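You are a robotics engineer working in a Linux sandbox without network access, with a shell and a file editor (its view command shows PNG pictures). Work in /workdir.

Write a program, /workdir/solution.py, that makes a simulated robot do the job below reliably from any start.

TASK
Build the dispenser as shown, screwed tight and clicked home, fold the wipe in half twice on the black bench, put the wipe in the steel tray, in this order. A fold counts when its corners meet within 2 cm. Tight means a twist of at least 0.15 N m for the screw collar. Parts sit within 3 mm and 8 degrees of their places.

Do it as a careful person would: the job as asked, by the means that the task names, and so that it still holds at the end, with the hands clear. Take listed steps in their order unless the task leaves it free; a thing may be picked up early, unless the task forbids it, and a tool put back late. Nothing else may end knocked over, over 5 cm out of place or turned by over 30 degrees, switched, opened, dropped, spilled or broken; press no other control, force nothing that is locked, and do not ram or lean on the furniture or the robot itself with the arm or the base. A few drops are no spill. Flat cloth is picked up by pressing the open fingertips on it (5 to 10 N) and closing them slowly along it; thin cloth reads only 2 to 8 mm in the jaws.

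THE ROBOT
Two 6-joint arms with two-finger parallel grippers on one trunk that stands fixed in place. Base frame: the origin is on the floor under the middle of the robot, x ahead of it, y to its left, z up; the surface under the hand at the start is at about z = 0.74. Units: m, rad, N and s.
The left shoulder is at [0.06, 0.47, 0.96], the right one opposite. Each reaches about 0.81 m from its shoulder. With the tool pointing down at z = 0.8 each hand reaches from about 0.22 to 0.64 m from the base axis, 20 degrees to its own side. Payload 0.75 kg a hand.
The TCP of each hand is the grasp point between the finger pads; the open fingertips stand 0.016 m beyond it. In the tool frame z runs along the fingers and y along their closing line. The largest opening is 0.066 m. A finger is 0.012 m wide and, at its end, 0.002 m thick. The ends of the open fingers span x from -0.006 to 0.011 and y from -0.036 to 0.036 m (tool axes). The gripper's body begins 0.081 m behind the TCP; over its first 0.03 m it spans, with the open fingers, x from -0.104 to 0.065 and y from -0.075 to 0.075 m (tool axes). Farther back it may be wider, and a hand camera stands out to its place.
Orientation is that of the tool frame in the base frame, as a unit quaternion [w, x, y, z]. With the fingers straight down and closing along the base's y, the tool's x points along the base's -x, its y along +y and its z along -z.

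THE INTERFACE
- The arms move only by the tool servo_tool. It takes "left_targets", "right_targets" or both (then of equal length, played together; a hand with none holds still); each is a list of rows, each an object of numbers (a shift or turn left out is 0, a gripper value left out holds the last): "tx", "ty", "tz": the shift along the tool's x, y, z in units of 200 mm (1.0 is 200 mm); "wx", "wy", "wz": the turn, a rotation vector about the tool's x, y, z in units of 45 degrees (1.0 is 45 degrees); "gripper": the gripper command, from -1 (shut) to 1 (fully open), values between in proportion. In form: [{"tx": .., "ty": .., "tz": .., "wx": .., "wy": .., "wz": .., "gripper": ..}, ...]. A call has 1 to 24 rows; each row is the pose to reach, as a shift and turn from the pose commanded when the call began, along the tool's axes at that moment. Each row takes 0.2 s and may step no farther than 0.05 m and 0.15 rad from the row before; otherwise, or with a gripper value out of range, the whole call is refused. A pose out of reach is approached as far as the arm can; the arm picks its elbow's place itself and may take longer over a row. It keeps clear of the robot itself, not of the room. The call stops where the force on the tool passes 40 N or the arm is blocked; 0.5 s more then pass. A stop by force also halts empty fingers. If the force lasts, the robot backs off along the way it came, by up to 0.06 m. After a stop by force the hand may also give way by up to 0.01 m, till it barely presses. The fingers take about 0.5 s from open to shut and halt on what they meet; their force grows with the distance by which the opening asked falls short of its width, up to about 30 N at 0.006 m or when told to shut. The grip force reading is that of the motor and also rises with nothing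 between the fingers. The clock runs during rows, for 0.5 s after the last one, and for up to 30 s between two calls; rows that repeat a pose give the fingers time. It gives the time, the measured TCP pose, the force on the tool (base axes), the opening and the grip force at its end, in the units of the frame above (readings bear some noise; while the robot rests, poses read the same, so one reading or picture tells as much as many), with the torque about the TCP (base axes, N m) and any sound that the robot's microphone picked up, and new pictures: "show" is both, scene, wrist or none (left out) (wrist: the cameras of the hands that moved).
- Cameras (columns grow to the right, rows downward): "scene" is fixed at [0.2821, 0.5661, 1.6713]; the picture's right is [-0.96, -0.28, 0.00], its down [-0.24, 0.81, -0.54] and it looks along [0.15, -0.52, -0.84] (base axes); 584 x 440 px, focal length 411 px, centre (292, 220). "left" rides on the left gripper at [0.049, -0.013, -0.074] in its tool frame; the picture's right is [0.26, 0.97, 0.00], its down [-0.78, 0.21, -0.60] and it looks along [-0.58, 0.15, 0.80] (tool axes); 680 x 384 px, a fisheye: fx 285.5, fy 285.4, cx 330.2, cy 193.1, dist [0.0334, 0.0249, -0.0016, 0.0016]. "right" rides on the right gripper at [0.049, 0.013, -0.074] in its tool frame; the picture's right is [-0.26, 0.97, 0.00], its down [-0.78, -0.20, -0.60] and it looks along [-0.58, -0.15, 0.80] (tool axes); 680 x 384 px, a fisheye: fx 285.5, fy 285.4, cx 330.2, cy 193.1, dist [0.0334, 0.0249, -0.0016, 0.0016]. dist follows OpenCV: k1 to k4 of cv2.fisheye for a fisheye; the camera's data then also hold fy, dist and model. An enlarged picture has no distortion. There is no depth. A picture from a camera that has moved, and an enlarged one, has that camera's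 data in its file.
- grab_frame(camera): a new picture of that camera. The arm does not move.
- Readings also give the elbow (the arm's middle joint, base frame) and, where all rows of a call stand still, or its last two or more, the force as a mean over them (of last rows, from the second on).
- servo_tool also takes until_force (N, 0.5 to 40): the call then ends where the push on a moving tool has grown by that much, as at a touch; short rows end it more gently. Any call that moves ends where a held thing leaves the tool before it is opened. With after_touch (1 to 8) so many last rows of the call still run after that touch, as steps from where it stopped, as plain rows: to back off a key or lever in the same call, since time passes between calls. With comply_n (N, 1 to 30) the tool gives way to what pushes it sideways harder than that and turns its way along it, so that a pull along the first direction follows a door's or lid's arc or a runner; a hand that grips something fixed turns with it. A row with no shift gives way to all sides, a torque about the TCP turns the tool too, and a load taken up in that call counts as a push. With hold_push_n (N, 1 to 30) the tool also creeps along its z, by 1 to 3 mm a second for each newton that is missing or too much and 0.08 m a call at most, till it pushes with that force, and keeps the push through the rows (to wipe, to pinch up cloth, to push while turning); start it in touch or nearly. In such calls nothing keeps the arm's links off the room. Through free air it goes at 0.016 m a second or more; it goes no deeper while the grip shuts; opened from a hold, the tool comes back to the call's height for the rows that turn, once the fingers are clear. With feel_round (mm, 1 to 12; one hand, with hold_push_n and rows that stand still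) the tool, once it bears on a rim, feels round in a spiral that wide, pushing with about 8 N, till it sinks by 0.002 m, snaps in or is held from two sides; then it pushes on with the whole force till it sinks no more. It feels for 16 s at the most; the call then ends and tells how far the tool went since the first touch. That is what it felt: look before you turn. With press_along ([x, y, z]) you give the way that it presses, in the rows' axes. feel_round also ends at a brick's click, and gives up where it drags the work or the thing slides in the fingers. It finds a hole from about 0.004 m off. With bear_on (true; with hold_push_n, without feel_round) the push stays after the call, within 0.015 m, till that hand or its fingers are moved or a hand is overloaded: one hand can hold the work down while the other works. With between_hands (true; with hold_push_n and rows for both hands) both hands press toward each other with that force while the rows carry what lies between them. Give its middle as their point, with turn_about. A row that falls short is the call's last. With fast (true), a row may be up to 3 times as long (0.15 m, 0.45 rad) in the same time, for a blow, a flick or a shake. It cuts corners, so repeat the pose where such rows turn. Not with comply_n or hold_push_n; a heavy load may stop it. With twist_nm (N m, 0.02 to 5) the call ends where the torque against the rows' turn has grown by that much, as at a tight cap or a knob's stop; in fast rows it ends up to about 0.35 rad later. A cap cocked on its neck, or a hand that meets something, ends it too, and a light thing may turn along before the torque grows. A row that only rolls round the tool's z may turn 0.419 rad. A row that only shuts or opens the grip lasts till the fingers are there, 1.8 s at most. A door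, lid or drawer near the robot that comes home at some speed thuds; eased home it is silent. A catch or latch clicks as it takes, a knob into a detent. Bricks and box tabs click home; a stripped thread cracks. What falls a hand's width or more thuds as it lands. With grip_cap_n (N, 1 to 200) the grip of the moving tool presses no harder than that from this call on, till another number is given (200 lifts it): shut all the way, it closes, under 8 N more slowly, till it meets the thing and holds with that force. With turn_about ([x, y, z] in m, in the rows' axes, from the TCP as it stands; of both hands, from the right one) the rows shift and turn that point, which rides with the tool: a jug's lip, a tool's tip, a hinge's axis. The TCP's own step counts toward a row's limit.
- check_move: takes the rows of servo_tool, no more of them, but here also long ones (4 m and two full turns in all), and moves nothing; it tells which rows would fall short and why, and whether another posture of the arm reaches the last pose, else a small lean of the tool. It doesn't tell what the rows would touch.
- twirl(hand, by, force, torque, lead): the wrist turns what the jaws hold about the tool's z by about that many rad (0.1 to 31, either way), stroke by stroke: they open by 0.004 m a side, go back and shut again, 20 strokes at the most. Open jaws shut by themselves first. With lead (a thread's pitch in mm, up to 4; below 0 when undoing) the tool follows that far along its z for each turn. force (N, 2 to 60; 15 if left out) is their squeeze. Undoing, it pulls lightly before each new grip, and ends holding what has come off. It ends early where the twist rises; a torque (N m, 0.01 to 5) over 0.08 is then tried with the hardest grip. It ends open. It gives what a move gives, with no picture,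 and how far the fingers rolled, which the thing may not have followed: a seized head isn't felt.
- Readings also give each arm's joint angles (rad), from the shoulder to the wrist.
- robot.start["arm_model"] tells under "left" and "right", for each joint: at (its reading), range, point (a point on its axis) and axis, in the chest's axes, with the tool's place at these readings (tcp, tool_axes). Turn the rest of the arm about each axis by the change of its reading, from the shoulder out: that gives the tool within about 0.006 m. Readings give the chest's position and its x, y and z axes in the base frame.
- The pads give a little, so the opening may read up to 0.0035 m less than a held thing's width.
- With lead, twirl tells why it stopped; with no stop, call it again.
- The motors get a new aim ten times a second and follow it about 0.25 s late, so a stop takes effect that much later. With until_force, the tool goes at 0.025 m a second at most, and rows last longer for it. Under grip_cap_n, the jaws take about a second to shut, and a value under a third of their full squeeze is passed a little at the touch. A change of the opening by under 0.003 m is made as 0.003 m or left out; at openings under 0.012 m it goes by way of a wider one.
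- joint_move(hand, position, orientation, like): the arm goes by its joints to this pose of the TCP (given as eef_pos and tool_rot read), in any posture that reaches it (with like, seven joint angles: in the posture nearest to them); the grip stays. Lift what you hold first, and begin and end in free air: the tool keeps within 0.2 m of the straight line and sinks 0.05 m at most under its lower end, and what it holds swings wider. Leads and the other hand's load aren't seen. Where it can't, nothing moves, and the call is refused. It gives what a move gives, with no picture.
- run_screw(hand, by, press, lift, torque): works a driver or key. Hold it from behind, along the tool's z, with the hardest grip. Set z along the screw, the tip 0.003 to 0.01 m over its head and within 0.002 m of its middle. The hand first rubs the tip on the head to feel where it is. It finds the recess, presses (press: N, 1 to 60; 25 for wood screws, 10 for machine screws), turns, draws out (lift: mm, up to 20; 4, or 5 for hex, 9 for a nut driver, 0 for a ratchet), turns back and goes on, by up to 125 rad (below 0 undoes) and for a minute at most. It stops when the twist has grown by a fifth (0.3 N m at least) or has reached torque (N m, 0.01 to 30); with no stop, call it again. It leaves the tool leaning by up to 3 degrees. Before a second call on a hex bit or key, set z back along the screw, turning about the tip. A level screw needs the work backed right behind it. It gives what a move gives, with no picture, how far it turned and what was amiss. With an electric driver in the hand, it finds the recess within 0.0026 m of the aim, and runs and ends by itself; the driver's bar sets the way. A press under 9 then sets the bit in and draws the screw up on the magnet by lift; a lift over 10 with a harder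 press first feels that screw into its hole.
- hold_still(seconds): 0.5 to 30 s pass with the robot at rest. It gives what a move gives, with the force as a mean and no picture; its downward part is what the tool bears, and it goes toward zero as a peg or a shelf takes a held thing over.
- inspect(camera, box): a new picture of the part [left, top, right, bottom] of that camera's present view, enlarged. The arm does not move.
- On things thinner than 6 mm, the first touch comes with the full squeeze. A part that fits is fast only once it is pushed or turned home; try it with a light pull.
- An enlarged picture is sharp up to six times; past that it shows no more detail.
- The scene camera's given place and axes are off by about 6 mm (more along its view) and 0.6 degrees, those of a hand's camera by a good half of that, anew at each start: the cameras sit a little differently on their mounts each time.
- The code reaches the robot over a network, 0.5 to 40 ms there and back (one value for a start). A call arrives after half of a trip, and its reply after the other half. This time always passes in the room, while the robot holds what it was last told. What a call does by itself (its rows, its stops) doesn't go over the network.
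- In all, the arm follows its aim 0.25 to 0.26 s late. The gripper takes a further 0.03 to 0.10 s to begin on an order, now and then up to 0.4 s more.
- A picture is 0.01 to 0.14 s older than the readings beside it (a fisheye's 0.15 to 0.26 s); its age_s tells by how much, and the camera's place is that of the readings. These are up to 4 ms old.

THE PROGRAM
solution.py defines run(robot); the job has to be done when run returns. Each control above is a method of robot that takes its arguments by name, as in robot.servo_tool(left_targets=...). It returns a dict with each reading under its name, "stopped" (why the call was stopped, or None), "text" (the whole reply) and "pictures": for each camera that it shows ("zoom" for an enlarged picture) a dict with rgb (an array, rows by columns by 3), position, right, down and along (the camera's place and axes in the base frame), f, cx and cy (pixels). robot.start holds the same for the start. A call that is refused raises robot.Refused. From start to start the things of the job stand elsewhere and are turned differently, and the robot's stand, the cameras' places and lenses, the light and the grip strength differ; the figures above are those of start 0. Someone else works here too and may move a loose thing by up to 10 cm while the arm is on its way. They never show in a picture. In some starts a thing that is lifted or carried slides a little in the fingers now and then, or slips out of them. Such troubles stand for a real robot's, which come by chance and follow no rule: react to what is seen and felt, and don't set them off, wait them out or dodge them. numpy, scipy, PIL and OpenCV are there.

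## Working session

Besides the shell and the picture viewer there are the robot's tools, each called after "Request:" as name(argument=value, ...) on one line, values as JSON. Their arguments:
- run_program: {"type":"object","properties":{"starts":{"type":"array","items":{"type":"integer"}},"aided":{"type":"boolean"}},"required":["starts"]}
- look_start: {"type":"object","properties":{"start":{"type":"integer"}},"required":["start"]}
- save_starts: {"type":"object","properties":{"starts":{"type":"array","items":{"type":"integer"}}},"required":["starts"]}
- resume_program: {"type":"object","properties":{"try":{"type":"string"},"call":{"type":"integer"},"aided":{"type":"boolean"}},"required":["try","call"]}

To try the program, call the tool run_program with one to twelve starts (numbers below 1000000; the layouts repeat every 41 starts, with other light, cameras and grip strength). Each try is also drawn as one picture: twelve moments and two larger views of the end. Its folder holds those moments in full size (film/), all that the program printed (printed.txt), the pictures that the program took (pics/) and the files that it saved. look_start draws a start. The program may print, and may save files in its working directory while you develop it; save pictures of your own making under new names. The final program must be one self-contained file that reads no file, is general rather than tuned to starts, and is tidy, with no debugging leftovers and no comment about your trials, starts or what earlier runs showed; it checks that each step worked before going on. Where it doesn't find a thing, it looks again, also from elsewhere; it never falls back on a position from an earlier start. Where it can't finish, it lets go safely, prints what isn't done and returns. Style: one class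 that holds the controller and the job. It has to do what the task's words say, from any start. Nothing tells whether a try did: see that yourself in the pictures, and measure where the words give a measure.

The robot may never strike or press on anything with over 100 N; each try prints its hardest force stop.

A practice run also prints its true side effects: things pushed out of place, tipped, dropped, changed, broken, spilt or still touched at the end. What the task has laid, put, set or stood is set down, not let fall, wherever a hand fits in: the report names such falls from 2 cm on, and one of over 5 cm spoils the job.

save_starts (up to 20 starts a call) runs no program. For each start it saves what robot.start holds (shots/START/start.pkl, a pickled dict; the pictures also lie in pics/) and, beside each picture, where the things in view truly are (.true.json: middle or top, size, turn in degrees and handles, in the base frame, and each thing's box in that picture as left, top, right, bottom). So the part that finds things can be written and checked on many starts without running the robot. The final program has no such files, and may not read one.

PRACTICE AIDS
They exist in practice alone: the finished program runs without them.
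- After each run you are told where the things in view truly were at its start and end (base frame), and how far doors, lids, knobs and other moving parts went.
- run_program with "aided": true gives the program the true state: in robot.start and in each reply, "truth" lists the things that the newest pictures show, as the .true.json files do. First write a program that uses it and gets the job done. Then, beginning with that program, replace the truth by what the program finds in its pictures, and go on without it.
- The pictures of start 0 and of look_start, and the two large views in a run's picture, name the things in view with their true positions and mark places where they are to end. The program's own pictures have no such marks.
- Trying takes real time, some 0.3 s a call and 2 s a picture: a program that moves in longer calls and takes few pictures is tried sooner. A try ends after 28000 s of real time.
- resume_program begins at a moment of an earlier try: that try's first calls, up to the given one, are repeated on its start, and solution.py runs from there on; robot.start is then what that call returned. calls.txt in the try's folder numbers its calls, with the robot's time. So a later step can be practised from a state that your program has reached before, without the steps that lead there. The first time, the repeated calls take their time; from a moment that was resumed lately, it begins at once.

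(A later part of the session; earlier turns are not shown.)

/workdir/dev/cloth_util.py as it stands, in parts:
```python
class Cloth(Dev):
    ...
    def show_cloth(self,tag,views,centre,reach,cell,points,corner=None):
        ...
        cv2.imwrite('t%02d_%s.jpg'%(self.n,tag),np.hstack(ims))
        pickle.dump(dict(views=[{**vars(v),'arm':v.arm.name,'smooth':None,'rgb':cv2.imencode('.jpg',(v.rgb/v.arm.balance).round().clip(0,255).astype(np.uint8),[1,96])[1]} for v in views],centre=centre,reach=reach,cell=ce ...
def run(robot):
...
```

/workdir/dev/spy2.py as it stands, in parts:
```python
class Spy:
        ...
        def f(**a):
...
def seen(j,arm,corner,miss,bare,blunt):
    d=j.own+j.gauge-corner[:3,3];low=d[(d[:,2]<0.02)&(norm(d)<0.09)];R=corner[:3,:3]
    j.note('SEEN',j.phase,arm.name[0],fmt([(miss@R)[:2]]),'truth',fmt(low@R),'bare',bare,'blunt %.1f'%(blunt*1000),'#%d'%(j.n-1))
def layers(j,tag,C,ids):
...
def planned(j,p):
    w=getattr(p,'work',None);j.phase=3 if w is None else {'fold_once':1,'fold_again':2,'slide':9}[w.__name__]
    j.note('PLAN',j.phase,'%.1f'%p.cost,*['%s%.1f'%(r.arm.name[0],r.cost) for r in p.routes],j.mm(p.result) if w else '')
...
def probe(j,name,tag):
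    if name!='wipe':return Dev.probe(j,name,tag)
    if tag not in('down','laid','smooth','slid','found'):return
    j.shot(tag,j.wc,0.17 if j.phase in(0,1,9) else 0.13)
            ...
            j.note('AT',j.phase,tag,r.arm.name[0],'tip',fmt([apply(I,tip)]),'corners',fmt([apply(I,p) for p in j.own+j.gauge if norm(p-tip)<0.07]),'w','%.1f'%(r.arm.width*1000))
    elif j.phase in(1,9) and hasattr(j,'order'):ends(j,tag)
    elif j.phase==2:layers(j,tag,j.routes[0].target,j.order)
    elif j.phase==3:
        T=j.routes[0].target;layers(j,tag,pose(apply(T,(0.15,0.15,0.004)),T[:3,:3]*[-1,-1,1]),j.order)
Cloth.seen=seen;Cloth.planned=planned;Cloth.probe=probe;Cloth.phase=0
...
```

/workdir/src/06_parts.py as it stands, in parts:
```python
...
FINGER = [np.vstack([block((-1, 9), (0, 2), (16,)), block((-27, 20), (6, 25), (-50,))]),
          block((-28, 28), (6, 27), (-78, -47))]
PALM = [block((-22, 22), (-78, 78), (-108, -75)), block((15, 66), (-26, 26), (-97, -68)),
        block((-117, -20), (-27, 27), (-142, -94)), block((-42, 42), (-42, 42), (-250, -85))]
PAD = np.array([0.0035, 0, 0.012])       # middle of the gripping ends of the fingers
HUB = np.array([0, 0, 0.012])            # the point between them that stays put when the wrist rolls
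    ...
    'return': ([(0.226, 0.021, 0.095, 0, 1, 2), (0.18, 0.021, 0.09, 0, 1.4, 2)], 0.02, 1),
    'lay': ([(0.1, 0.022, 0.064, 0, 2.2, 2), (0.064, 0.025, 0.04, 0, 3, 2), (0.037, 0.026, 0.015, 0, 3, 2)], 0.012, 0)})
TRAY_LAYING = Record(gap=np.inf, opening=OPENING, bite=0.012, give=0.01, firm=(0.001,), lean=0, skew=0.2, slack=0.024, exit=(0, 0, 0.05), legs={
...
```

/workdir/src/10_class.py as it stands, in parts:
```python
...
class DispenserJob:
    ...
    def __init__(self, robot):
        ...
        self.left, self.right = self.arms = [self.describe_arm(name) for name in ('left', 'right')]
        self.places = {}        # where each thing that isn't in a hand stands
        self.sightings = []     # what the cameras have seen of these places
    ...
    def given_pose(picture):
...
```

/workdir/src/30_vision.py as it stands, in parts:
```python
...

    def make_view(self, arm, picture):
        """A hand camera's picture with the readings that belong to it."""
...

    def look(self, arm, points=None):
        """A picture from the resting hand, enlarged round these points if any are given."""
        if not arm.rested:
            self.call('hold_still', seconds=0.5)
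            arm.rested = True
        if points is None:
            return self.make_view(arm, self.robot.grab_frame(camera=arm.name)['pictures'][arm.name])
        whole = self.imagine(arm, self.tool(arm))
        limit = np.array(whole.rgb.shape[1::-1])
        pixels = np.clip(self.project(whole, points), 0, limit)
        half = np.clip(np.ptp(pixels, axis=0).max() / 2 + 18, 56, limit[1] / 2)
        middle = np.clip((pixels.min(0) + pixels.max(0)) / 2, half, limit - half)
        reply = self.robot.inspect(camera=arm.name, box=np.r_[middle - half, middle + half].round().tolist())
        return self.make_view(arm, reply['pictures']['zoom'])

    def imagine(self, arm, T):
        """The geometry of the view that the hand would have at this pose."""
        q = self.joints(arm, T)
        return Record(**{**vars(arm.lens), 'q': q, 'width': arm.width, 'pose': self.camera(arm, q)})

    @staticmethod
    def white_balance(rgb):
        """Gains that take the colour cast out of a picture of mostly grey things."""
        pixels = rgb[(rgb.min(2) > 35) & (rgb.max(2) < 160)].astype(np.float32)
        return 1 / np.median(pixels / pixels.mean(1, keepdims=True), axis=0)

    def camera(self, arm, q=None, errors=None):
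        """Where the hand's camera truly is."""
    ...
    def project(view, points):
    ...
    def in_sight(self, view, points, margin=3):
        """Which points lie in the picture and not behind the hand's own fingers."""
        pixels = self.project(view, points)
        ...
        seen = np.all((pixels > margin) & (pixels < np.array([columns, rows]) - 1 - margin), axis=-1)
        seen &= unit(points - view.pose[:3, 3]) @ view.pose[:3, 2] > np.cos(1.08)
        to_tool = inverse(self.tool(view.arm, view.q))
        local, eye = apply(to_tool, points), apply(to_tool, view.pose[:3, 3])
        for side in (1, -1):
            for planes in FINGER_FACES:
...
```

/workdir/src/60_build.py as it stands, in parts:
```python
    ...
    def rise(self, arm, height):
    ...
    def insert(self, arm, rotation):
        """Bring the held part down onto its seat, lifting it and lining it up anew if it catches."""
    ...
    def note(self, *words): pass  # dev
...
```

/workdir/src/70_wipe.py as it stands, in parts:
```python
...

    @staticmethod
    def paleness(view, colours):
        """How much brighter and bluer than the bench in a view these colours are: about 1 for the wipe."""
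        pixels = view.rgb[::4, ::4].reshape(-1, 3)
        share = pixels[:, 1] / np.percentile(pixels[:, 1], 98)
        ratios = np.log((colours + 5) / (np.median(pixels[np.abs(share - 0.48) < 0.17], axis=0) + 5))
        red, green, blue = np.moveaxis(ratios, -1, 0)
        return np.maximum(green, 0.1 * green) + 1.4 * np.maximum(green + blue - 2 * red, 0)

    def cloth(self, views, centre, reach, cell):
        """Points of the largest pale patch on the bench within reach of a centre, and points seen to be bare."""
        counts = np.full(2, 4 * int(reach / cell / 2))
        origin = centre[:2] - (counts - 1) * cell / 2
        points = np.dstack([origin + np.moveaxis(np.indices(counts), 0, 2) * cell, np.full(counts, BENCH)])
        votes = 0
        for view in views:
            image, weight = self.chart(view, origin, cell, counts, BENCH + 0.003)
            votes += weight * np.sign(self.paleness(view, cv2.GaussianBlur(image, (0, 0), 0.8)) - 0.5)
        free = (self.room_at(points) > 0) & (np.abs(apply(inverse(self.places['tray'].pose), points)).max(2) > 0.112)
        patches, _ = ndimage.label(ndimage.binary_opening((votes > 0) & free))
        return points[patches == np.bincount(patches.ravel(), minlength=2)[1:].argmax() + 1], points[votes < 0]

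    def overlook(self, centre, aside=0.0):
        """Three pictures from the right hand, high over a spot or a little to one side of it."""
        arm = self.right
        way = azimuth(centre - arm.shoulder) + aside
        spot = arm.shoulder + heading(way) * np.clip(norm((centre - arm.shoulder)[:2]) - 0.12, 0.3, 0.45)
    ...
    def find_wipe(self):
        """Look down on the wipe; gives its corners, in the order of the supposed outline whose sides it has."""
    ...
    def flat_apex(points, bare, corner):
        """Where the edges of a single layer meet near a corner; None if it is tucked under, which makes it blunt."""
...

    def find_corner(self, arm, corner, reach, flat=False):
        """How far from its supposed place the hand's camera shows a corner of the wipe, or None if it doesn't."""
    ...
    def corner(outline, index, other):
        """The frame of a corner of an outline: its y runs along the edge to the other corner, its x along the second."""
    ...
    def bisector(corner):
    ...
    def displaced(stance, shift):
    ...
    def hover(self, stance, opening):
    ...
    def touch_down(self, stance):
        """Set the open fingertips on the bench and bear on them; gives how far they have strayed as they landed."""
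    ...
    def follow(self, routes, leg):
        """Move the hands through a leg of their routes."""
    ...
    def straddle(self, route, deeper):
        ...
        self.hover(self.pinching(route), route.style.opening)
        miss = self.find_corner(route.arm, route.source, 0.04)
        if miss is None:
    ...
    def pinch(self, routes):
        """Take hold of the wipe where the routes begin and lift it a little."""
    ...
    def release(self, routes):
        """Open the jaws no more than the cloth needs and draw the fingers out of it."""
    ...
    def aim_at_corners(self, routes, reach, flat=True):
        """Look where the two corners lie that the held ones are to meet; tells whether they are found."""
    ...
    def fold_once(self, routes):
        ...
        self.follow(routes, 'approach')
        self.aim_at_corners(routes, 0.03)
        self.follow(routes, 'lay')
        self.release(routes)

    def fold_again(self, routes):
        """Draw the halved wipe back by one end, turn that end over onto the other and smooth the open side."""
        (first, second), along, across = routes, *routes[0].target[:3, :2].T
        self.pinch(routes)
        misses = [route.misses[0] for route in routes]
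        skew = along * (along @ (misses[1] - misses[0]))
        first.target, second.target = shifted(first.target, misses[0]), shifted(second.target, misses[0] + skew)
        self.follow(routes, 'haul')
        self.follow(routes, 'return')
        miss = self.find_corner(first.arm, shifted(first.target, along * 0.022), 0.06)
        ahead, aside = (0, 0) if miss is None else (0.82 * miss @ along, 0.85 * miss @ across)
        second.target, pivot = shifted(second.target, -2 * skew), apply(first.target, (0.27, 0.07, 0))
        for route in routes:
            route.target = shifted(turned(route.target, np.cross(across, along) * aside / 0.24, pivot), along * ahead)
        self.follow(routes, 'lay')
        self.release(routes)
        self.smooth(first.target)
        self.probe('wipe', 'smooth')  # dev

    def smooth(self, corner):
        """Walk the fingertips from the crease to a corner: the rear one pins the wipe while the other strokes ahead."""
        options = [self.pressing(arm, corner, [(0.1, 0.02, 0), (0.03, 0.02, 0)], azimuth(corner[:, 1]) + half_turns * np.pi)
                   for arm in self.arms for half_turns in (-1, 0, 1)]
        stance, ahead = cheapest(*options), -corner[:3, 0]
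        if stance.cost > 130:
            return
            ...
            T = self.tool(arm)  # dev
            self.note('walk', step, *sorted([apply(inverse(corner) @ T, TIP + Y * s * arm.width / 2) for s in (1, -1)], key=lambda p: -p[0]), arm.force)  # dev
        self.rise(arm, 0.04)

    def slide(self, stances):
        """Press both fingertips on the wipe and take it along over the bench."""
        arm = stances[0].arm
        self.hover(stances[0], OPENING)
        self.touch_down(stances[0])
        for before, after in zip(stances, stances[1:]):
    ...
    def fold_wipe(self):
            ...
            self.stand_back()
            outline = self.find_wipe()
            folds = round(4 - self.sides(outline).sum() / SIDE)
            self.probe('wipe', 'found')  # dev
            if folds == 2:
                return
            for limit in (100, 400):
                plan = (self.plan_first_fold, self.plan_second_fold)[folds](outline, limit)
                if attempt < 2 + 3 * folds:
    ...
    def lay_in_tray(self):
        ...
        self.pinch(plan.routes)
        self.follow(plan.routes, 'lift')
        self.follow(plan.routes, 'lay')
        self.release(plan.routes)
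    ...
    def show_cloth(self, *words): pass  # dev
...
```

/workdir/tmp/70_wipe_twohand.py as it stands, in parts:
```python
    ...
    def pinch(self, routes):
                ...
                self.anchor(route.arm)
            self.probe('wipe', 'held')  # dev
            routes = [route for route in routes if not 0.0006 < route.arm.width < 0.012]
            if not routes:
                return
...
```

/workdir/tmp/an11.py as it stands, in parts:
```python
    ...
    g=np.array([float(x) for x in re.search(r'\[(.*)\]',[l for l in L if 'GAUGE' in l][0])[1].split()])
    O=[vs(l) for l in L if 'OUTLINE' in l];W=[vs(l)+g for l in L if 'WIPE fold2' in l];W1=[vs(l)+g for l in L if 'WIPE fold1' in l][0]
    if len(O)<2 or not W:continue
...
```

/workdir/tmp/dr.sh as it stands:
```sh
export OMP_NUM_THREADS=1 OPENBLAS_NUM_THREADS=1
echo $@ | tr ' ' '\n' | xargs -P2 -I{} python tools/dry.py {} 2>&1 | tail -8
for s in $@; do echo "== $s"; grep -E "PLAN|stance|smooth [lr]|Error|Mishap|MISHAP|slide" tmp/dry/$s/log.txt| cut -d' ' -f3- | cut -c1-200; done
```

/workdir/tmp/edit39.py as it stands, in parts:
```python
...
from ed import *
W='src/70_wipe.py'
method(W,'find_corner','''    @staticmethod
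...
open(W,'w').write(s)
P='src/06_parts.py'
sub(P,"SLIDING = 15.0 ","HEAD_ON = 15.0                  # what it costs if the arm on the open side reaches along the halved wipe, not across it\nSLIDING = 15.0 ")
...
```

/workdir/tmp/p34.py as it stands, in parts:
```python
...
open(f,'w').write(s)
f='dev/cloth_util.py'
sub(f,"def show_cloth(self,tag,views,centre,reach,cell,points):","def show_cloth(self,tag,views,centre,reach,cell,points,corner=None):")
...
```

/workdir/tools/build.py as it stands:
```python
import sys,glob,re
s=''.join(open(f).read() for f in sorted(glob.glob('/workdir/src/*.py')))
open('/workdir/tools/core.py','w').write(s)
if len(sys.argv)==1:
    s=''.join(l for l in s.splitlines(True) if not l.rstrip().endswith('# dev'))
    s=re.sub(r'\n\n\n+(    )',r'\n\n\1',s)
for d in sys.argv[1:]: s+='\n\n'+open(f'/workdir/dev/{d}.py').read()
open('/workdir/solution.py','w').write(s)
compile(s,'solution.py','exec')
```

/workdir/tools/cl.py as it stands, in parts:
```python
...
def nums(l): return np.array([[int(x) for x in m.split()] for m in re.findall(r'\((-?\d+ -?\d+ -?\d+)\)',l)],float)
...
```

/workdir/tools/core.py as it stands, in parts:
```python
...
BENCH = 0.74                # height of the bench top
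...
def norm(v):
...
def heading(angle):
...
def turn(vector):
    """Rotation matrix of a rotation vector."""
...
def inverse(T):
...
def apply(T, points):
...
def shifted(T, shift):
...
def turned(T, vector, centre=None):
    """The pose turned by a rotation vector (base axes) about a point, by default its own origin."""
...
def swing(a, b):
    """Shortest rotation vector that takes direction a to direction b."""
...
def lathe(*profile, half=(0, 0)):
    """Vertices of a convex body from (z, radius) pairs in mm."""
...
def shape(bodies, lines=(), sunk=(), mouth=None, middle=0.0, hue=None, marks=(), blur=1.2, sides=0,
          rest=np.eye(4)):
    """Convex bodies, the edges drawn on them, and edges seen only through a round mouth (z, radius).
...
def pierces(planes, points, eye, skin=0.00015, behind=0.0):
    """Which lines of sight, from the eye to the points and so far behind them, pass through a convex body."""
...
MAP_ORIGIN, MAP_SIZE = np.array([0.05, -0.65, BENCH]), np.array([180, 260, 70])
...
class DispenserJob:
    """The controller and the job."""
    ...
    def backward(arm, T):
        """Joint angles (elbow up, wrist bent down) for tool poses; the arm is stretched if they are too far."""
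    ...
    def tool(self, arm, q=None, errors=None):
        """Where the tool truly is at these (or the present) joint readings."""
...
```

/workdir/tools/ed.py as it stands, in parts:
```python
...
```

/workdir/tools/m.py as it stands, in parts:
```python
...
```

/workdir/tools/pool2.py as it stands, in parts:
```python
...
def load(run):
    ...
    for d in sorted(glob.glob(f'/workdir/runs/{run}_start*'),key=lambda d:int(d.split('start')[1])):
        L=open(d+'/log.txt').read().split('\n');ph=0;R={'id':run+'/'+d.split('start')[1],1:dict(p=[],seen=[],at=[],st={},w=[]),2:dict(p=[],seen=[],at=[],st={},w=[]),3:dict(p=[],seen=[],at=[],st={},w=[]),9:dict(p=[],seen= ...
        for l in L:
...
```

```bash
cd /workdir; cat > tmp/e1.py <<'E'
import sys;sys.path.insert(0,'tools')
from ed import *
V='src/30_vision.py';W='src/70_wipe.py'
method(V,'make_view','''
    @staticmethod
    def optics(picture, balance):
        return dict(rgb=picture['rgb'] * balance, dist=picture.get('dist'),
                    focal=np.array([picture['f'], picture.get('fy', picture['f'])]),
                    centre=np.array([picture['cx'], picture['cy']]) - 0.5)

    def make_view(self, arm, picture):
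        """A hand camera's picture with the readings that belong to it."""
        q = self.backward(arm, self.given_pose(picture) @ inverse(arm.mount))
        return Record(arm=arm, q=q, width=arm.width, pose=self.camera(arm, q), **self.optics(picture, arm.balance))

    def describe_scene(self):
        """The scene camera's whole view, its colour balance and the error of its given place."""
        picture = self.robot.start['pictures']['scene']
        balance = self.white_balance(picture['rgb'])
        return Record(pose=self.given_pose(picture), balance=balance, error=np.zeros(3), **self.optics(picture, balance))

    def enlarge(self, camera, whole, points):
        """A new picture of that part of a camera's whole view which holds these points."""
        limit = np.array(whole.rgb.shape[1::-1])
        pixels = np.clip(self.project(whole, points), 0, limit)
        half = np.clip(np.ptp(pixels, axis=0).max() / 2 + 18, 56, limit[1] / 2)
        middle = np.clip((pixels.min(0) + pixels.max(0)) / 2, half, limit - half)
        return self.robot.inspect(camera=camera, box=np.r_[middle - half, middle + half].round().tolist())['pictures']['zoom']
''')
method(V,'look','''
    def look(self, arm, points=None):
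        """A picture from the resting hand, enlarged round these points if any are given."""
        if not arm.rested:
            self.call('hold_still', seconds=0.5)
            arm.rested = True
        if points is None:
            return self.make_view(arm, self.robot.grab_frame(camera=arm.name)['pictures'][arm.name])
        return self.make_view(arm, self.enlarge(arm.name, self.imagine(arm, self.tool(arm)), points))

    def watch(self, points):
        """A picture from the scene camera, enlarged round these points, with the bodies that may hide parts of it."""
        picture = self.enlarge('scene', self.scene, points)
        bodies = [apply(T, body) for form, T in self.others() for body in form.bodies]
        return Record(arm=None, hiders=list(map(faces, bodies + self.bulk(self.left) + self.bulk(self.right))),
                      pose=shifted(self.given_pose(picture), -self.scene.error), **self.optics(picture, self.scene.balance))

    def bulk(self, arm):
        """Convex bodies that enclose an arm and its hand."""
        T, q = self.tool(arm), arm.q + arm.errors[:6]
        wrist = apply(T, -Z * arm.lengths[2])
        elbow = wrist - turn(Z * q[0]) @ turn(Y * (q[1] + q[2])) @ Z * arm.lengths[1]
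        hand = PALM + [(body + Y * arm.width / 2) * [1, side, 1] for body in FINGER for side in (1, -1)]
        return [apply(T, body) for body in hand] + [np.vstack([elbow + JOINT, end + JOINT]) for end in (wrist, arm.shoulder)]
''')
sub(V,'''        """Which points lie in the picture and not behind the hand's own fingers."""''','''        """Which points lie in the picture, and not behind the hand's own fingers or what hides the scene."""''')
sub(V,'''np.cos(1.08)
''','''np.cos(1.08)
        if view.arm is None:
            return seen & ~np.any([pierces(planes, points, view.pose[:3, 3], skin=-0.005) for planes in view.hiders], axis=0)
''')
sub('src/06_parts.py','''PAD = np.array''','''JOINT = lathe((-38, 16), (-16, 38), (16, 38), (38, 16))[::4]    # a ball as thick as the arm
PAD = np.array''')
sub('src/10_class.py','''        self.places = {} ''','''        self.scene = self.describe_scene()
        self.places = {} ''')
method(W,'find_corner','''
    def find_corner(self, view, corner, reach, flat=False):
        """How far from its supposed place a view shows a corner of the wipe, or None if it doesn't."""
        point = corner[:3, 3]
        points, bare = self.cloth([view], point, reach + (0.05 if flat else 0.025), 0.001)
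        self.show_cloth('corner', [view], point, reach + (0.05 if flat else 0.025), 0.001, points, corner)  # dev
        if min(len(points), len(bare)) < 300:
            return None
        apex = self.flat_apex(points, bare, corner) if flat else self.apex(points, -heading(self.bisector(corner)))
        if apex is None:
            self.note('BLUNT', view.arm.name, '#%d' % (self.n - 1))  # dev
            return None
        self.seen(view.arm, corner, apex - point, np.sum(norm(bare - apex) < 0.015), norm(points - apex).min())  # dev
        plain = np.sum(norm(bare - apex) < 0.015) > (100 if view.arm else 400) and norm(points - apex).min() < 0.02
        return apex - point if (flat or plain) and norm(apex - point) < reach else None

    def align_scene(self, view, outline, count):
        """Correct the scene camera's place till its view agrees with so many corners that a hand has seen."""
        misses = [self.find_corner(view, self.corner(outline, i, i + 1), 0.05) for i in range(count)]
        if any(miss is not None for miss in misses):
            self.scene.error += np.median([miss for miss in misses if miss is not None], axis=0)
        self.note('ALIGN', self.scene.error, [miss is not None for miss in misses])  # dev
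''')
s=open(W).read()
s=s.replace('self.find_corner(route.arm, ','self.find_corner(self.look(route.arm), ')
open(W,'w').write(s)
sub(W,'''            outline = self.find_wipe()
            folds''','''            view, outline = self.watch(self.outlines[0]), self.find_wipe()
            folds''')
sub(W,'''            if folds == 2:
                return
''','''            if folds == 2:
                return
            self.align_scene(view, outline, 2 if folds else 4)
''')
method(W,'fold_again','''
    def fold_again(self, routes):
        """Draw the halved wipe back by one end, turn that end over onto the other and smooth the open side."""
        (first, second), along, across = routes, *routes[0].target[:3, :2].T
        self.pinch(routes)
        misses, thickness = [route.misses[0] for route in routes], np.clip(first.arm.width, 0.0018, 0.0032)
        skew = along * (along @ (misses[1] - misses[0]))
        first.target, second.target = shifted(first.target, misses[0]), shifted(second.target, misses[0] + skew)
        self.follow(routes, 'haul')
        self.follow(routes, 'return')
        lower = shifted(first.target, along * 0.022)
        miss = self.find_corner(self.watch([lower[:3, 3]]), lower, 0.07)
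        if miss is None:
            miss = self.find_corner(self.look(first.arm), lower, 0.06)
        ahead, aside = (0, 0) if miss is None else (0.9 * miss @ along, 0.85 * miss @ across)
        ahead += 6 * (thickness - 0.0023)       # a thicker pinch holds more cloth, which unrolls when it is let go
        self.note('AIM', ahead, aside)  # dev
        second.target, pivot = shifted(second.target, -2 * skew), apply(first.target, (0.27, 0.022, 0))
        for route in routes:
            route.target = shifted(turned(route.target, np.cross(across, along) * aside / 0.24, pivot), along * ahead)
        self.follow(routes, 'lay')
        self.release(routes)
        self.smooth(first.target)
        self.probe('wipe', 'dabbed')  # dev
''')
sub(W,'''[(0.1, 0.02, 0), (0.03, 0.02, 0)]''','''[(0.1, 0.02, 0), (0.03, 0.012, 0)]''')
sub(W,'''key=lambda p: -p[0]), arm.force)  # dev
        self.rise(arm, 0.04)
''','''key=lambda p: -p[0]), arm.force)  # dev
        self.rise(arm, 0.04)
        self.probe('wipe', 'smooth')  # dev
        dab = self.displaced(stance, corner[:3, :3] @ (-0.092, -0.012, 0.003))
        self.hover(dab, openings[0])
        self.touch_down(dab)
        self.rise(arm, 0.04)
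''')
sub(W,'''        self.aim_at_corners(routes, 0.03)
        self.follow(routes, 'lay')
''','''        self.aim_at_corners(routes, 0.03)
        for route, spring in zip(routes, (0.004, -0.003)):
            route.target = shifted(route.target, route.target[:3, 0] * spring)
        self.follow(routes, 'lay')
''')
sub(W,'''        self.follow(plan.routes, 'lift')
''','''        self.probe('wipe', 'held')  # dev
        self.follow(plan.routes, 'lift')
''')
sub('src/06_parts.py','''(0.064, 0.025, 0.04, 0, 3, 2), (0.037, 0.026, 0.015, 0, 3, 2)''','''(0.061, 0.022, 0.04, 0, 3, 2), (0.033, 0.022, 0.015, 0, 3, 2)''')
sub('dev/spy2.py',"j.note('SEEN',j.phase,arm.name[0],","j.note('SEEN' if arm else 'SCENE',j.phase,arm.name[0] if arm else 's',")
sub('dev/spy2.py',"if tag not in('down','laid','smooth','slid','found'):return","if tag not in('down','laid','smooth','slid','found','held','lift'):return")
sub('dev/spy2.py',"    elif j.phase in(1,9) and","    if tag=='down' and j.phase!=3:pass\n    elif j.phase in(1,9) and")
sub('dev/spy2.py',"T=j.routes[0].target;layers","T=j.routes[0].source if tag=='held' else j.routes[0].target;layers")
s=open('dev/cloth_util.py').read()
s=s.replace("'arm':v.arm.name,'smooth':None","'arm':v.arm and v.arm.name,'smooth':None").replace("v.rgb/v.arm.balance","v.rgb/(v.arm or self.scene).balance").replace("balance=[v.arm.balance for","balance=[(v.arm or self.scene).balance for")
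open('dev/cloth_util.py','w').write(s)
E
python tmp/e1.py && python tools/cache.py | tail -3; python tools/build.py cache util cloth_util spy2 cloth19 && time bash tmp/dr.sh 6 8 11 12 13 14 | grep -E "==|PLAN|Error|stances lay"
```

```text
[0, 1, 2, 3, 4, 5, 7, 8, 9, 10, 11, 12, 13, 14, 15, 16, 18, 19, 41, 42, 43, 44, 46, 47, 49, 50, 51, 52, 53, 55, 57, 58, 60, 83, 84, 86, 88, 90, 91, 93, 94, 95, 96, 97, 99]
== 6
== 8
PLAN 9 36.8 l0.6 l0.8 l1.0 ((599 -110 0) (564 190 0) (264 162 0) (297 -139 0))
PLAN 1 27.4 l3.1 r0.9 ((573 138 0) (310 -13 0) (383 -139 0) (645 13 0))
stances lay ((1 bend 23 5 yaw -106 33 2)) ((0 bend 4 4 yaw -15 0 0))
PLAN 2 17.7 l6.9 r7.7 ((456 71 0) (528 -55 0) (397 -130 0) (324 -5 0))
stances lay ((1 bend 36 27 yaw 35 84 55) (5 bend 67 57 yaw 63 71 63) (6 bend 71 68 yaw 70 50 57)) ((2 bend 39 23 yaw 7 22 82) (5 bend 35 72 yaw -51 1 87) (7 bend 34 78 yaw -57 -12 80))
PLAN 3 1.4 r0.6 
stances lay ((0 bend 2 2 yaw 55 0 0) (0 bend 2 2 yaw 55 0 0) (0 bend 0 6 yaw 55 -3 -15))
PLAN 3 1.4 r0.6 
stances lay ((0 bend 2 2 yaw 55 0 0) (0 bend 2 2 yaw 55 0 0) (0 bend 0 6 yaw 55 -3 -15))
PLAN 3 1.4 r0.6 
stances lay ((0 bend 2 2 yaw 55 0 0) (0 bend 2 2 yaw 55 0 0) (0 bend 0 6 yaw 55 -3 -15))
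== 11
PLAN 1 53.8 l3.7 r0.8 ((504 58 0) (242 -94 0) (314 -219 0) (577 -68 0))
stances lay ((1 bend 10 5 yaw -105 20 -5)) ((0 bend 0 3 yaw -15 -8 -13))
PLAN 9 48.1 r0.3 r0.3 r0.3 ((579 1 0) (287 -77 0) (324 -217 0) (617 -139 0))
PLAN 2 21.7 l10.5 r6.7 ((449 -34 0) (486 -174 0) (340 -213 0) (303 -73 0))
stances lay ((3 bend 48 26 yaw 20 63 61) (8 bend 90 48 yaw 32 48 65) (9 bend 73 83 yaw 66 30 54)) ((1 bend 29 17 yaw 6 71 81) (5 bend 53 58 yaw -32 57 77) (6 bend 55 73 yaw -44 28 70))
PLAN 3 1.8 r0.6 
stances lay ((0 bend 2 4 yaw 56 -3 -15) (0 bend 2 4 yaw 56 -3 -15) (0 bend 6 3 yaw 55 -17 -12))
PLAN 3 1.8 r0.6 
stances lay ((0 bend 2 4 yaw 56 -3 -15) (0 bend 2 4 yaw 56 -3 -15) (0 bend 6 3 yaw 55 -17 -12))
PLAN 3 1.8 r0.6 
stances lay ((0 bend 2 4 yaw 56 -3 -15) (0 bend 2 4 yaw 56 -3 -15) (0 bend 6 3 yaw 55 -17 -12))
== 12
PLAN 9 35.9 l0.4 l0.5 l0.7 ((286 -148 0) (588 -120 0) (554 181 0) (252 153 0))
PLAN 1 27.4 l1.5 r0.8 ((511 186 0) (296 -29 0) (399 -131 0) (613 83 0))
stances lay ((0 bend 4 4 yaw -91 0 0)) ((0 bend 4 4 yaw -1 0 0))
PLAN 2 21.1 l8.0 r10.5 ((415 90 0) (518 -12 0) (411 -119 0) (308 -17 0))
stances lay ((2 bend 34 18 yaw 35 106 42) (7 bend 74 68 yaw 78 74 32) (7 bend 74 68 yaw 78 74 32)) ((4 bend 48 31 yaw 13 0 85) (8 bend 35 80 yaw -45 -32 95) (9 bend 41 91 yaw -45 -32 74))
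PLAN 3 2.0 r0.6 
stances lay ((0 bend 4 4 yaw -55 0 0) (0 bend 4 2 yaw -56 15 3) (0 bend 4 4 yaw -55 0 0))
PLAN 3 2.0 r0.6 
stances lay ((0 bend 4 4 yaw -55 0 0) (0 bend 4 2 yaw -56 15 3) (0 bend 4 4 yaw -55 0 0))
PLAN 3 2.0 r0.6 
stances lay ((0 bend 4 4 yaw -55 0 0) (0 bend 4 2 yaw -56 15 3) (0 bend 4 4 yaw -55 0 0))
== 13
PLAN 1 64.8 l3.2 r4.7 ((378 -138 0) (671 -216 0) (708 -76 0) (416 2 0))
stances lay ((1 bend 25 24 yaw 26 -32 55)) ((1 bend 17 16 yaw -62 37 -21))
PLAN 2 46.8 r6.9 l17.7 ((540 -181 0) (578 -41 0) (431 -2 0) (394 -142 0))
stances lay ((1 bend 22 13 yaw -27 71 90) (4 bend 58 52 yaw -52 63 61) (6 bend 65 62 yaw -55 45 50)) ((6 bend 57 37 yaw 16 -5 76) (15 bend 93 104 yaw 47 -55 32) (14 bend 40 120 yaw 90 -55 32))
PLAN 3 12.2 r2.0 
stances lay ((0 bend 2 8 yaw 56 -15 -3) (0 bend 3 0 yaw 55 -12 -17) (0 bend 3 0 yaw 55 -12 -17))
PLAN 3 12.2 r2.0 
stances lay ((0 bend 2 8 yaw 56 -15 -3) (0 bend 3 0 yaw 55 -12 -17) (0 bend 3 0 yaw 55 -12 -17))
PLAN 3 12.2 r2.0 
stances lay ((0 bend 2 8 yaw 56 -15 -3) (0 bend 3 0 yaw 55 -12 -17) (0 bend 3 0 yaw 55 -12 -17))
== 14
PLAN 1 41.2 l3.8 r1.0 ((587 161 0) (372 -53 0) (475 -156 0) (689 58 0))
stances lay ((1 bend 18 18 yaw -90 42 42)) ((0 bend 2 10 yaw -1 -11 11))
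PLAN 2 28.9 l12.7 r12.6 ((491 65 0) (594 -37 0) (487 -144 0) (384 -42 0))
stances lay ((3 bend 59 33 yaw -130 42 42) (7 bend 20 79 yaw -30 -42 106) (10 bend 62 86 yaw -59 -53 74)) ((6 bend 62 37 yaw 14 -21 64) (9 bend 27 88 yaw -60 -53 74) (11 bend 15 102 yaw -74 -53 53))
PLAN 3 2.6 r0.7 
stances lay ((0 bend 6 0 yaw -123 3 15) (0 bend 6 0 yaw -123 3 15) (0 bend 6 0 yaw -123 3 15))
PLAN 3 2.6 r0.7 
stances lay ((0 bend 6 0 yaw -123 3 15) (0 bend 6 0 yaw -123 3 15) (0 bend 6 0 yaw -123 3 15))
PLAN 3 2.6 r0.7 
stances lay ((0 bend 6 0 yaw -123 3 15) (0 bend 6 0 yaw -123 3 15) (0 bend 6 0 yaw -123 3 15))
real	4m36.514s
user	8m42.782s
sys	0m3.351s
```

```bash
cd /workdir; for s in 8 11 12 13 14; do grep -E "SCENE|ALIGN" tmp/dry/$s/log.txt | head -5 | cut -d' ' -f3- | cut -c1-120; done
cat > tmp/sc.py <<'E'
import sys,glob,json,pickle,re;sys.path.insert(0,'tools')
import numpy as np,cv2
from pool2 import tup
g={};exec(open('tools/core.py').read(),g);globals().update(g)
from dry import Robot
ims=[]
for d in sorted(glob.glob('runs/035_start*')):
    s=int(d.split('start')[1]);j=DispenserJob(Robot(s));j.note=lambda *a:None
    j.room=np.ones(MAP_SIZE);j.set_place('tray',pose((5,5,0)));j.bulk=lambda a:[]
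    L=[l for l in open(d+'/log.txt') if 'WIPE leg' in l or 'WIPE fold1' in l];out=[]
    zs=sorted(glob.glob(d+'/pics/*zoom.png'));Zs=[cv2.imread(z) for z in zs]
    pk=[pickle.load(open(f,'rb')) for f in sorted(glob.glob(d+'/t*.pkl'))];nums=[int(f[-6:-4]) for f in sorted(glob.glob(d+'/t*.pkl'))]
    legs=[l for l in L if 'leg' in l];n2=int(legs[1].split('#')[1]);C=pk[nums.index(n2+1)]['corner'];C2=pk[nums.index(n2+2)]['corner']
    own=np.array(tup(legs[1].split(')) ')[0]+')'))/1000+[0,0,.74];low=own[:,2]<.76
    if norm(C2[:3,3]-own[low].mean(0))<norm(C[:3,3]-own[low].mean(0)):C=C2
    for l in [l for l in L if 'fold1' in l][-1:]+legs[:2]:
        n=int(l.split('#')[1]);im=cv2.imread(glob.glob(d+'/t%02d_*.jpg'%n)[0]);k=np.argmin([np.abs(z.astype(int)-im).mean() if z.shape==im.shape else 99 for z in Zs])
        p=json.load(open(zs[k][:-3]+'json'));p['rgb']=Zs[k][...,::-1];j.enlarge=lambda *a:p
        own=np.array(tup(l.split(')) ')[0]+')'))/1000+[0,0,.74];c=C.copy();c[:2,3]=own[low].mean(0)[:2]
        m=j.find_corner(j.watch([c[:3,3]]),c,0.06);out.append(None if m is None else (m@c[:3,:2]*1000).round().astype(int).tolist())
    print(s,out)
E
python tmp/sc.py
```

```text
SCENE 0 s (-7 -8) truth (-3 1 1) bare 518 blunt 1.2 #6
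SCENE 0 s (9 -6) truth (-1 1 1) bare 371 blunt 1.6 #7
ALIGN [0. 0. 0.] (True True True True)
SCENE 9 s (-57 -14) truth (-52 -4 1) bare 518 blunt 1.2 #15
SCENE 9 s (15 -56) truth (4 -49 1) bare 312 blunt 1.6 #16
SCENE 0 s (35 36) truth (-1 1 1) bare 522 blunt 1.9 #4
SCENE 0 s (32 1) truth (-1 1 1) bare 580 blunt 28.5 #7
ALIGN [0. 0. 0.] (True True True True)
SCENE 1 s (36 -25) truth  bare 656 blunt 29.0 #21
ALIGN [0. 0. 0.] (True True)
SCENE 0 s (-28 0) truth (1 0 1) bare 122 blunt 4.2 #4
SCENE 0 s (-3 -30) truth (1 -1 1) bare 527 blunt 1.0 #5
SCENE 0 s (26 51) truth (1 0 1) bare 137 blunt 0.7 #6
SCENE 0 s (0 20) truth (1 -1 1) bare 524 blunt 1.1 #7
ALIGN [0. 0. 0.] (True True True True)
SCENE 0 s (0 9) truth (-1 0 1) bare 551 blunt 3.6 #4
SCENE 0 s (-17 1) truth (-1 0 1) bare 536 blunt 3.4 #5
SCENE 0 s (-10 -17) truth (-1 0 1) bare 553 blunt 4.3 #6
SCENE 0 s (7 -9) truth (-1 0 1) bare 531 blunt 2.2 #7
ALIGN [0. 0. 0.] (True True True True)
SCENE 0 s (-10 -4) truth (2 -2 1) bare 546 blunt 3.9 #4
SCENE 0 s (2 -10) truth (2 -2 1) bare 545 blunt 3.3 #5
SCENE 0 s (9 0) truth (2 -3 1) bare 531 blunt 1.9 #6
ALIGN [0. 0. 0.] (True True True True)
SCENE 1 s (52 -15) truth  bare 622 blunt 0.5 #20
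0 [[1, 0], [1, 0], [2, 0]]
10 [[-11, 7], None, [-8, 8]]
15 [[-13, 8], [-12, 6], [-12, 5]]
16 [None, [-11, 7], [-11, 7]]
18 [None, [-11, 7], [-11, 7]]
2 [[-26, 3], [-24, -9], [-25, -10]]
3 [[0, -15], [-5, -13], [-5, -13]]
4 [[-13, -29], [-17, -25], [-18, -26]]
5 [[28, -16], [-7, -13], [-6, -14]]
7 [[4, -4], [3, -3], [3, -4]]
8 [None, [9, -19], [9, -19]]
9 [None, [-14, -24], [-14, -24]]
```

```bash
cd /workdir; cat > tmp/e2.py <<'E'
import sys;sys.path.insert(0,'tools')
from ed import *
V='src/30_vision.py';W='src/70_wipe.py'
sub(V,"the error of its given place","the turn that corrects its given axes")
sub(V,"shifted(self.given_pose(picture), -self.scene.error)","turned(self.given_pose(picture), self.scene.error)")
sub(V,"np.vstack([elbow + JOINT, end + JOINT])","np.vstack([elbow + 1.7 * JOINT, end + JOINT])")
method(W,'align_scene','''
    def align_scene(self, view, outline, count, reach):
        """Correct the scene camera's axes till its view agrees with so many corners that a hand has seen."""
        misses = [self.find_corner(view, self.corner(outline, i, i + 1), reach) for i in range(count)]
        turns = [swing(ray + miss, ray) for ray, miss in zip(outline - view.pose[:3, 3], misses) if miss is not None]
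        if turns:
            self.scene.error += np.median(turns, axis=0)
        self.note('ALIGN', self.scene.error, [miss is not None for miss in misses])  # dev
''')
sub(W,"self.align_scene(view, outline, 2 if folds else 4)","self.align_scene(view, outline, *((2, 0.012) if folds else (4, 0.07)))")
E
python tmp/e2.py; python tools/build.py cache util cloth_util spy2 cloth19
cat > tmp/sc2.py <<'E'
import sys,glob,json,pickle,re;sys.path.insert(0,'tools')
import numpy as np,cv2
g={};exec(open('tools/core.py').read(),g);globals().update(g)
from dry import Robot
for s in (0,3,8,9,11,12):
    r=Robot(s);j=DispenserJob(r);j.note=lambda *a:print(s,*a);j.room=np.ones(MAP_SIZE);j.set_place('tray',pose((5,5,0)))
    own=np.array([t for t in r.truth if t['name']=='wipe'][0]['own_corners']);own[:,2]=BENCH
    j.seen=lambda arm,c,m,b,bl:print('  ',(m*1000).round(),b,round(bl*1000))
    j.align_scene(j.watch(own),own,4,0.07)
    v=j.watch(own);px=np.moveaxis(np.mgrid[:440,:584],0,2)[...,::-1].reshape(-1,2)
    m=np.concatenate([j.in_sight(v,j.on_plane(v,p,BENCH)) for p in np.array_split(px,20)]).reshape(440,584).astype(np.uint8)
    im=cv2.resize(v.rgb.clip(0,255).astype(np.uint8)[...,::-1].copy(),None,fx=1,fy=1);cv2.drawContours(im,cv2.findContours(m,cv2.RETR_LIST,cv2.CHAIN_APPROX_NONE)[0],-1,(0,0,255),1);cv2.imwrite('tmp/h%d.png'%s,im)
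E
python tmp/sc2.py; python tools/m.py 3 584 440 tmp/h{0,3,8,9,11,12}.png
```

```text
   [42. -8.  0.] 313 0
   [ 4. -5.  0.] 540 3
0 ALIGN [ 0.00369904  0.00288855 -0.00011624] [False, False, False, True]
   [-3. 61.  0.] 548 5
   [-5. 13.  0.] 538 4
   [-10.  17.   0.] 530 2
   [-10.  13.   0.] 546 4
3 ALIGN [-0.00693634 -0.00317728  0.00316812] [True, True, True, True]
   [-7.  7.  0.] 521 2
   [-9.  7.  0.] 525 2
   [-12.   5.   0.] 545 3
   [-8.  7.  0.] 534 2
8 ALIGN [-0.00375334 -0.00501057  0.00553536] [True, True, True, True]
   [66. 96.  0.] 167 2
   [-7. 30.  0.] 524 2
   [-9. 27.  0.] 523 2
9 ALIGN [-0.01247073 -0.00325297 -0.00414831] [False, True, True, False]
   [-18.  27.   0.] 535 3
   [-12.  72.   0.] 72 9
   [-28.  33.   0.] 530 2
   [94. 93.  0.] 0 1
11 ALIGN [-0.01377227 -0.01040025  0.00577129] [True, False, True, False]
   [ 28. -18.   0.] 244 0
   [  3. -28.   0.] 536 2
   [-7. 25.  0.] 449 6
12 ALIGN [-0.00098372 -0.00110562  0.00066834] [False, False, True, True]
```

View /workdir/tmp/m.jpg

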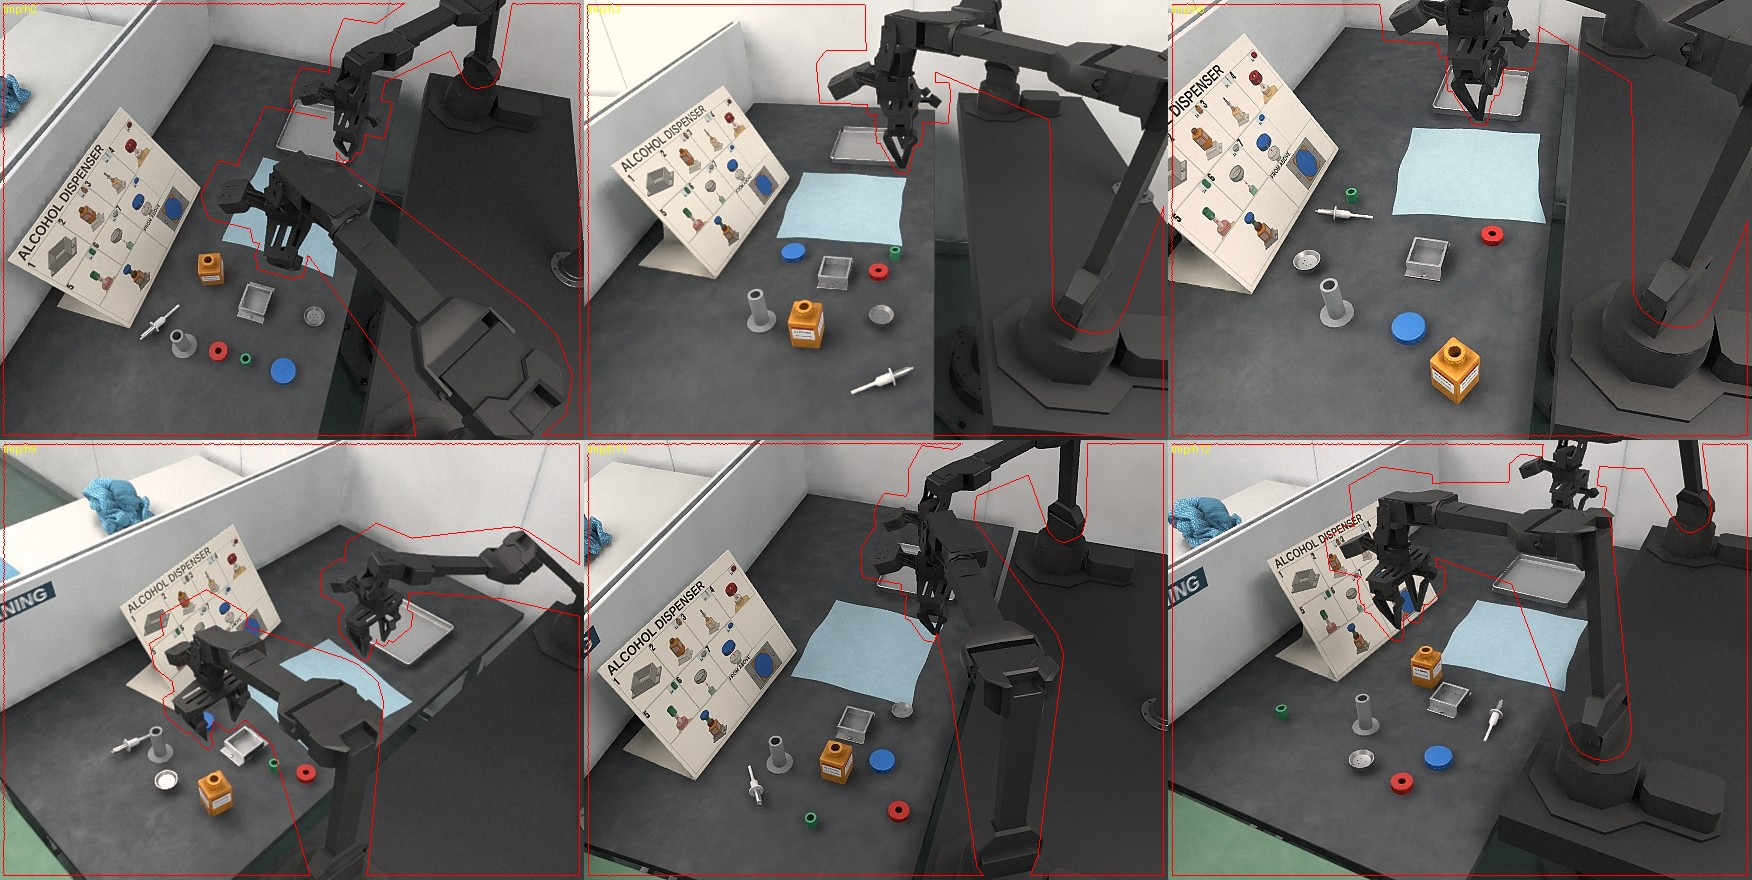

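```bash
cd /workdir; cat > tmp/e3.py <<'E'
import sys;sys.path.insert(0,'tools')
from ed import *
V='src/30_vision.py';W='src/70_wipe.py'
method(V,'describe_scene','''
    def describe_scene(self):
        """The scene camera's whole view and colour balance; error is the turn that corrects its axes once it is aligned."""
        picture = self.robot.start['pictures']['scene']
        balance = self.white_balance(picture['rgb'])
        return Record(pose=self.given_pose(picture), balance=balance, error=np.zeros(3), aligned=False, hints=[],
                      **self.optics(picture, balance))
''')
method(V,'bulk','''
    def bulk(self, arm):
        """Convex bodies that enclose an arm and its hand."""
        T, q = self.tool(arm), arm.q + arm.errors[:6]
        upper, fore = (turn(Z * q[0]) @ turn(Y * pitch) @ Z for pitch in (q[1], q[1] + q[2]))
        top, wrist = arm.shoulder + upper * arm.lengths[0], apply(T, -Z * arm.lengths[2])
        elbow = wrist - fore * arm.lengths[1]
        links = [(arm.shoulder + JOINT, top + JOINT), (top + JOINT, elbow + 1.7 * JOINT, wrist + 1.2 * JOINT)]
        hand = PALM + [(body + Y * arm.width / 2) * [1, side, 1] for body in FINGER for side in (1, -1)]
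        return list(map(np.vstack, links)) + [apply(T, body) for body in hand]
''')
method(W,'align_scene','''
    def align_scene(self, view, outline, count):
        """Correct the scene camera's axes by so many corners that a hand has seen, once two of them agree."""
        scene = self.scene
        for i, ray in enumerate(outline[:count] - view.pose[:3, 3]):
            miss = self.find_corner(view, self.corner(outline, i, i + 1), 0.07)
            if miss is not None:
                scene.hints.append(scene.error + swing(ray + miss, ray))
        agreed = max(([hint for hint in scene.hints if norm(hint - one) < 0.006] for one in scene.hints), key=len, default=[])
        if len(agreed) > 1:
            scene.error, scene.aligned = np.mean(agreed, axis=0), True
        self.note('ALIGN', scene.error, len(agreed), scene.hints)  # dev
''')
sub(W,"self.align_scene(view, outline, *((2, 0.012) if folds else (4, 0.07)))","self.align_scene(view, outline, 2 if folds else 4)")
sub(W,"lower, 0.07)\n","lower, 0.07) if self.scene.aligned else None\n")
E
python tmp/e3.py; python tools/build.py cache util cloth_util spy2 cloth19; sed -i 's/,own,4,0.07)/,own,4)/' tmp/sc2.py; python tmp/sc2.py | cut -c1-80; time bash tmp/dr.sh 0 | grep -E "==|PLAN|Error"; grep -E "AIM|Trace" tmp/dry/0/log.txt
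```

```text
   [ 4. -5.  0.] 540 3
0 ALIGN [0. 0. 0.] 1 [array([ 0.00369904,  0.00288855, -0.00011624])]
   [-3. 61.  0.] 548 5
   [-5. 13.  0.] 538 4
   [-10.  17.   0.] 530 2
   [-10.  13.   0.] 546 4
3 ALIGN [-0.00648592 -0.00403539  0.00323177] 3 [array([-0.04100976, -0.00191114
   [-7.  7.  0.] 521 2
   [-9.  7.  0.] 525 2
   [-12.   5.   0.] 545 3
   [-8.  7.  0.] 534 2
8 ALIGN [-0.00359879 -0.0049102   0.00530884] 4 [array([-0.00443684, -0.00472814
   [66. 96.  0.] 167 2
   [-7. 30.  0.] 524 2
   [-9. 27.  0.] 522 2
9 ALIGN [-0.01246973 -0.00325216 -0.00414833] 2 [array([-0.01431279, -0.00312374
   [-18.  27.   0.] 535 3
   [-9. 73.  0.] 42 8
   [-28.  33.   0.] 530 2
   [94. 93.  0.] 0 1
11 ALIGN [-0.01377227 -0.01040025  0.00577129] 2 [array([-0.01475638, -0.0101335
   [ -3. -19.   0.] 433 1
   [ 52. -23.   0.] 60 8
   [  3. -28.   0.] 536 2
   [-7. 25.  0.] 449 6
12 ALIGN [ 0.00871055 -0.00021477  0.00426226] 2 [array([ 0.00891193, -0.0013448
== 0
PLAN 1 29.3 l2.2 r0.8 ((525 145 0) (311 -69 0) (413 -172 0) (628 43 0))
PLAN 2 22.0 l8.7 r10.9 ((430 50 0) (532 -53 0) (425 -160 0) (323 -57 0))
PLAN 3 1.8 r0.6 
PLAN 3 1.8 r0.6 
PLAN 3 1.0 r0.9 
162 225s AIM -0.0018 0.0000
real	1m5.065s
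user	1m4.308s
sys	0m0.767s
```

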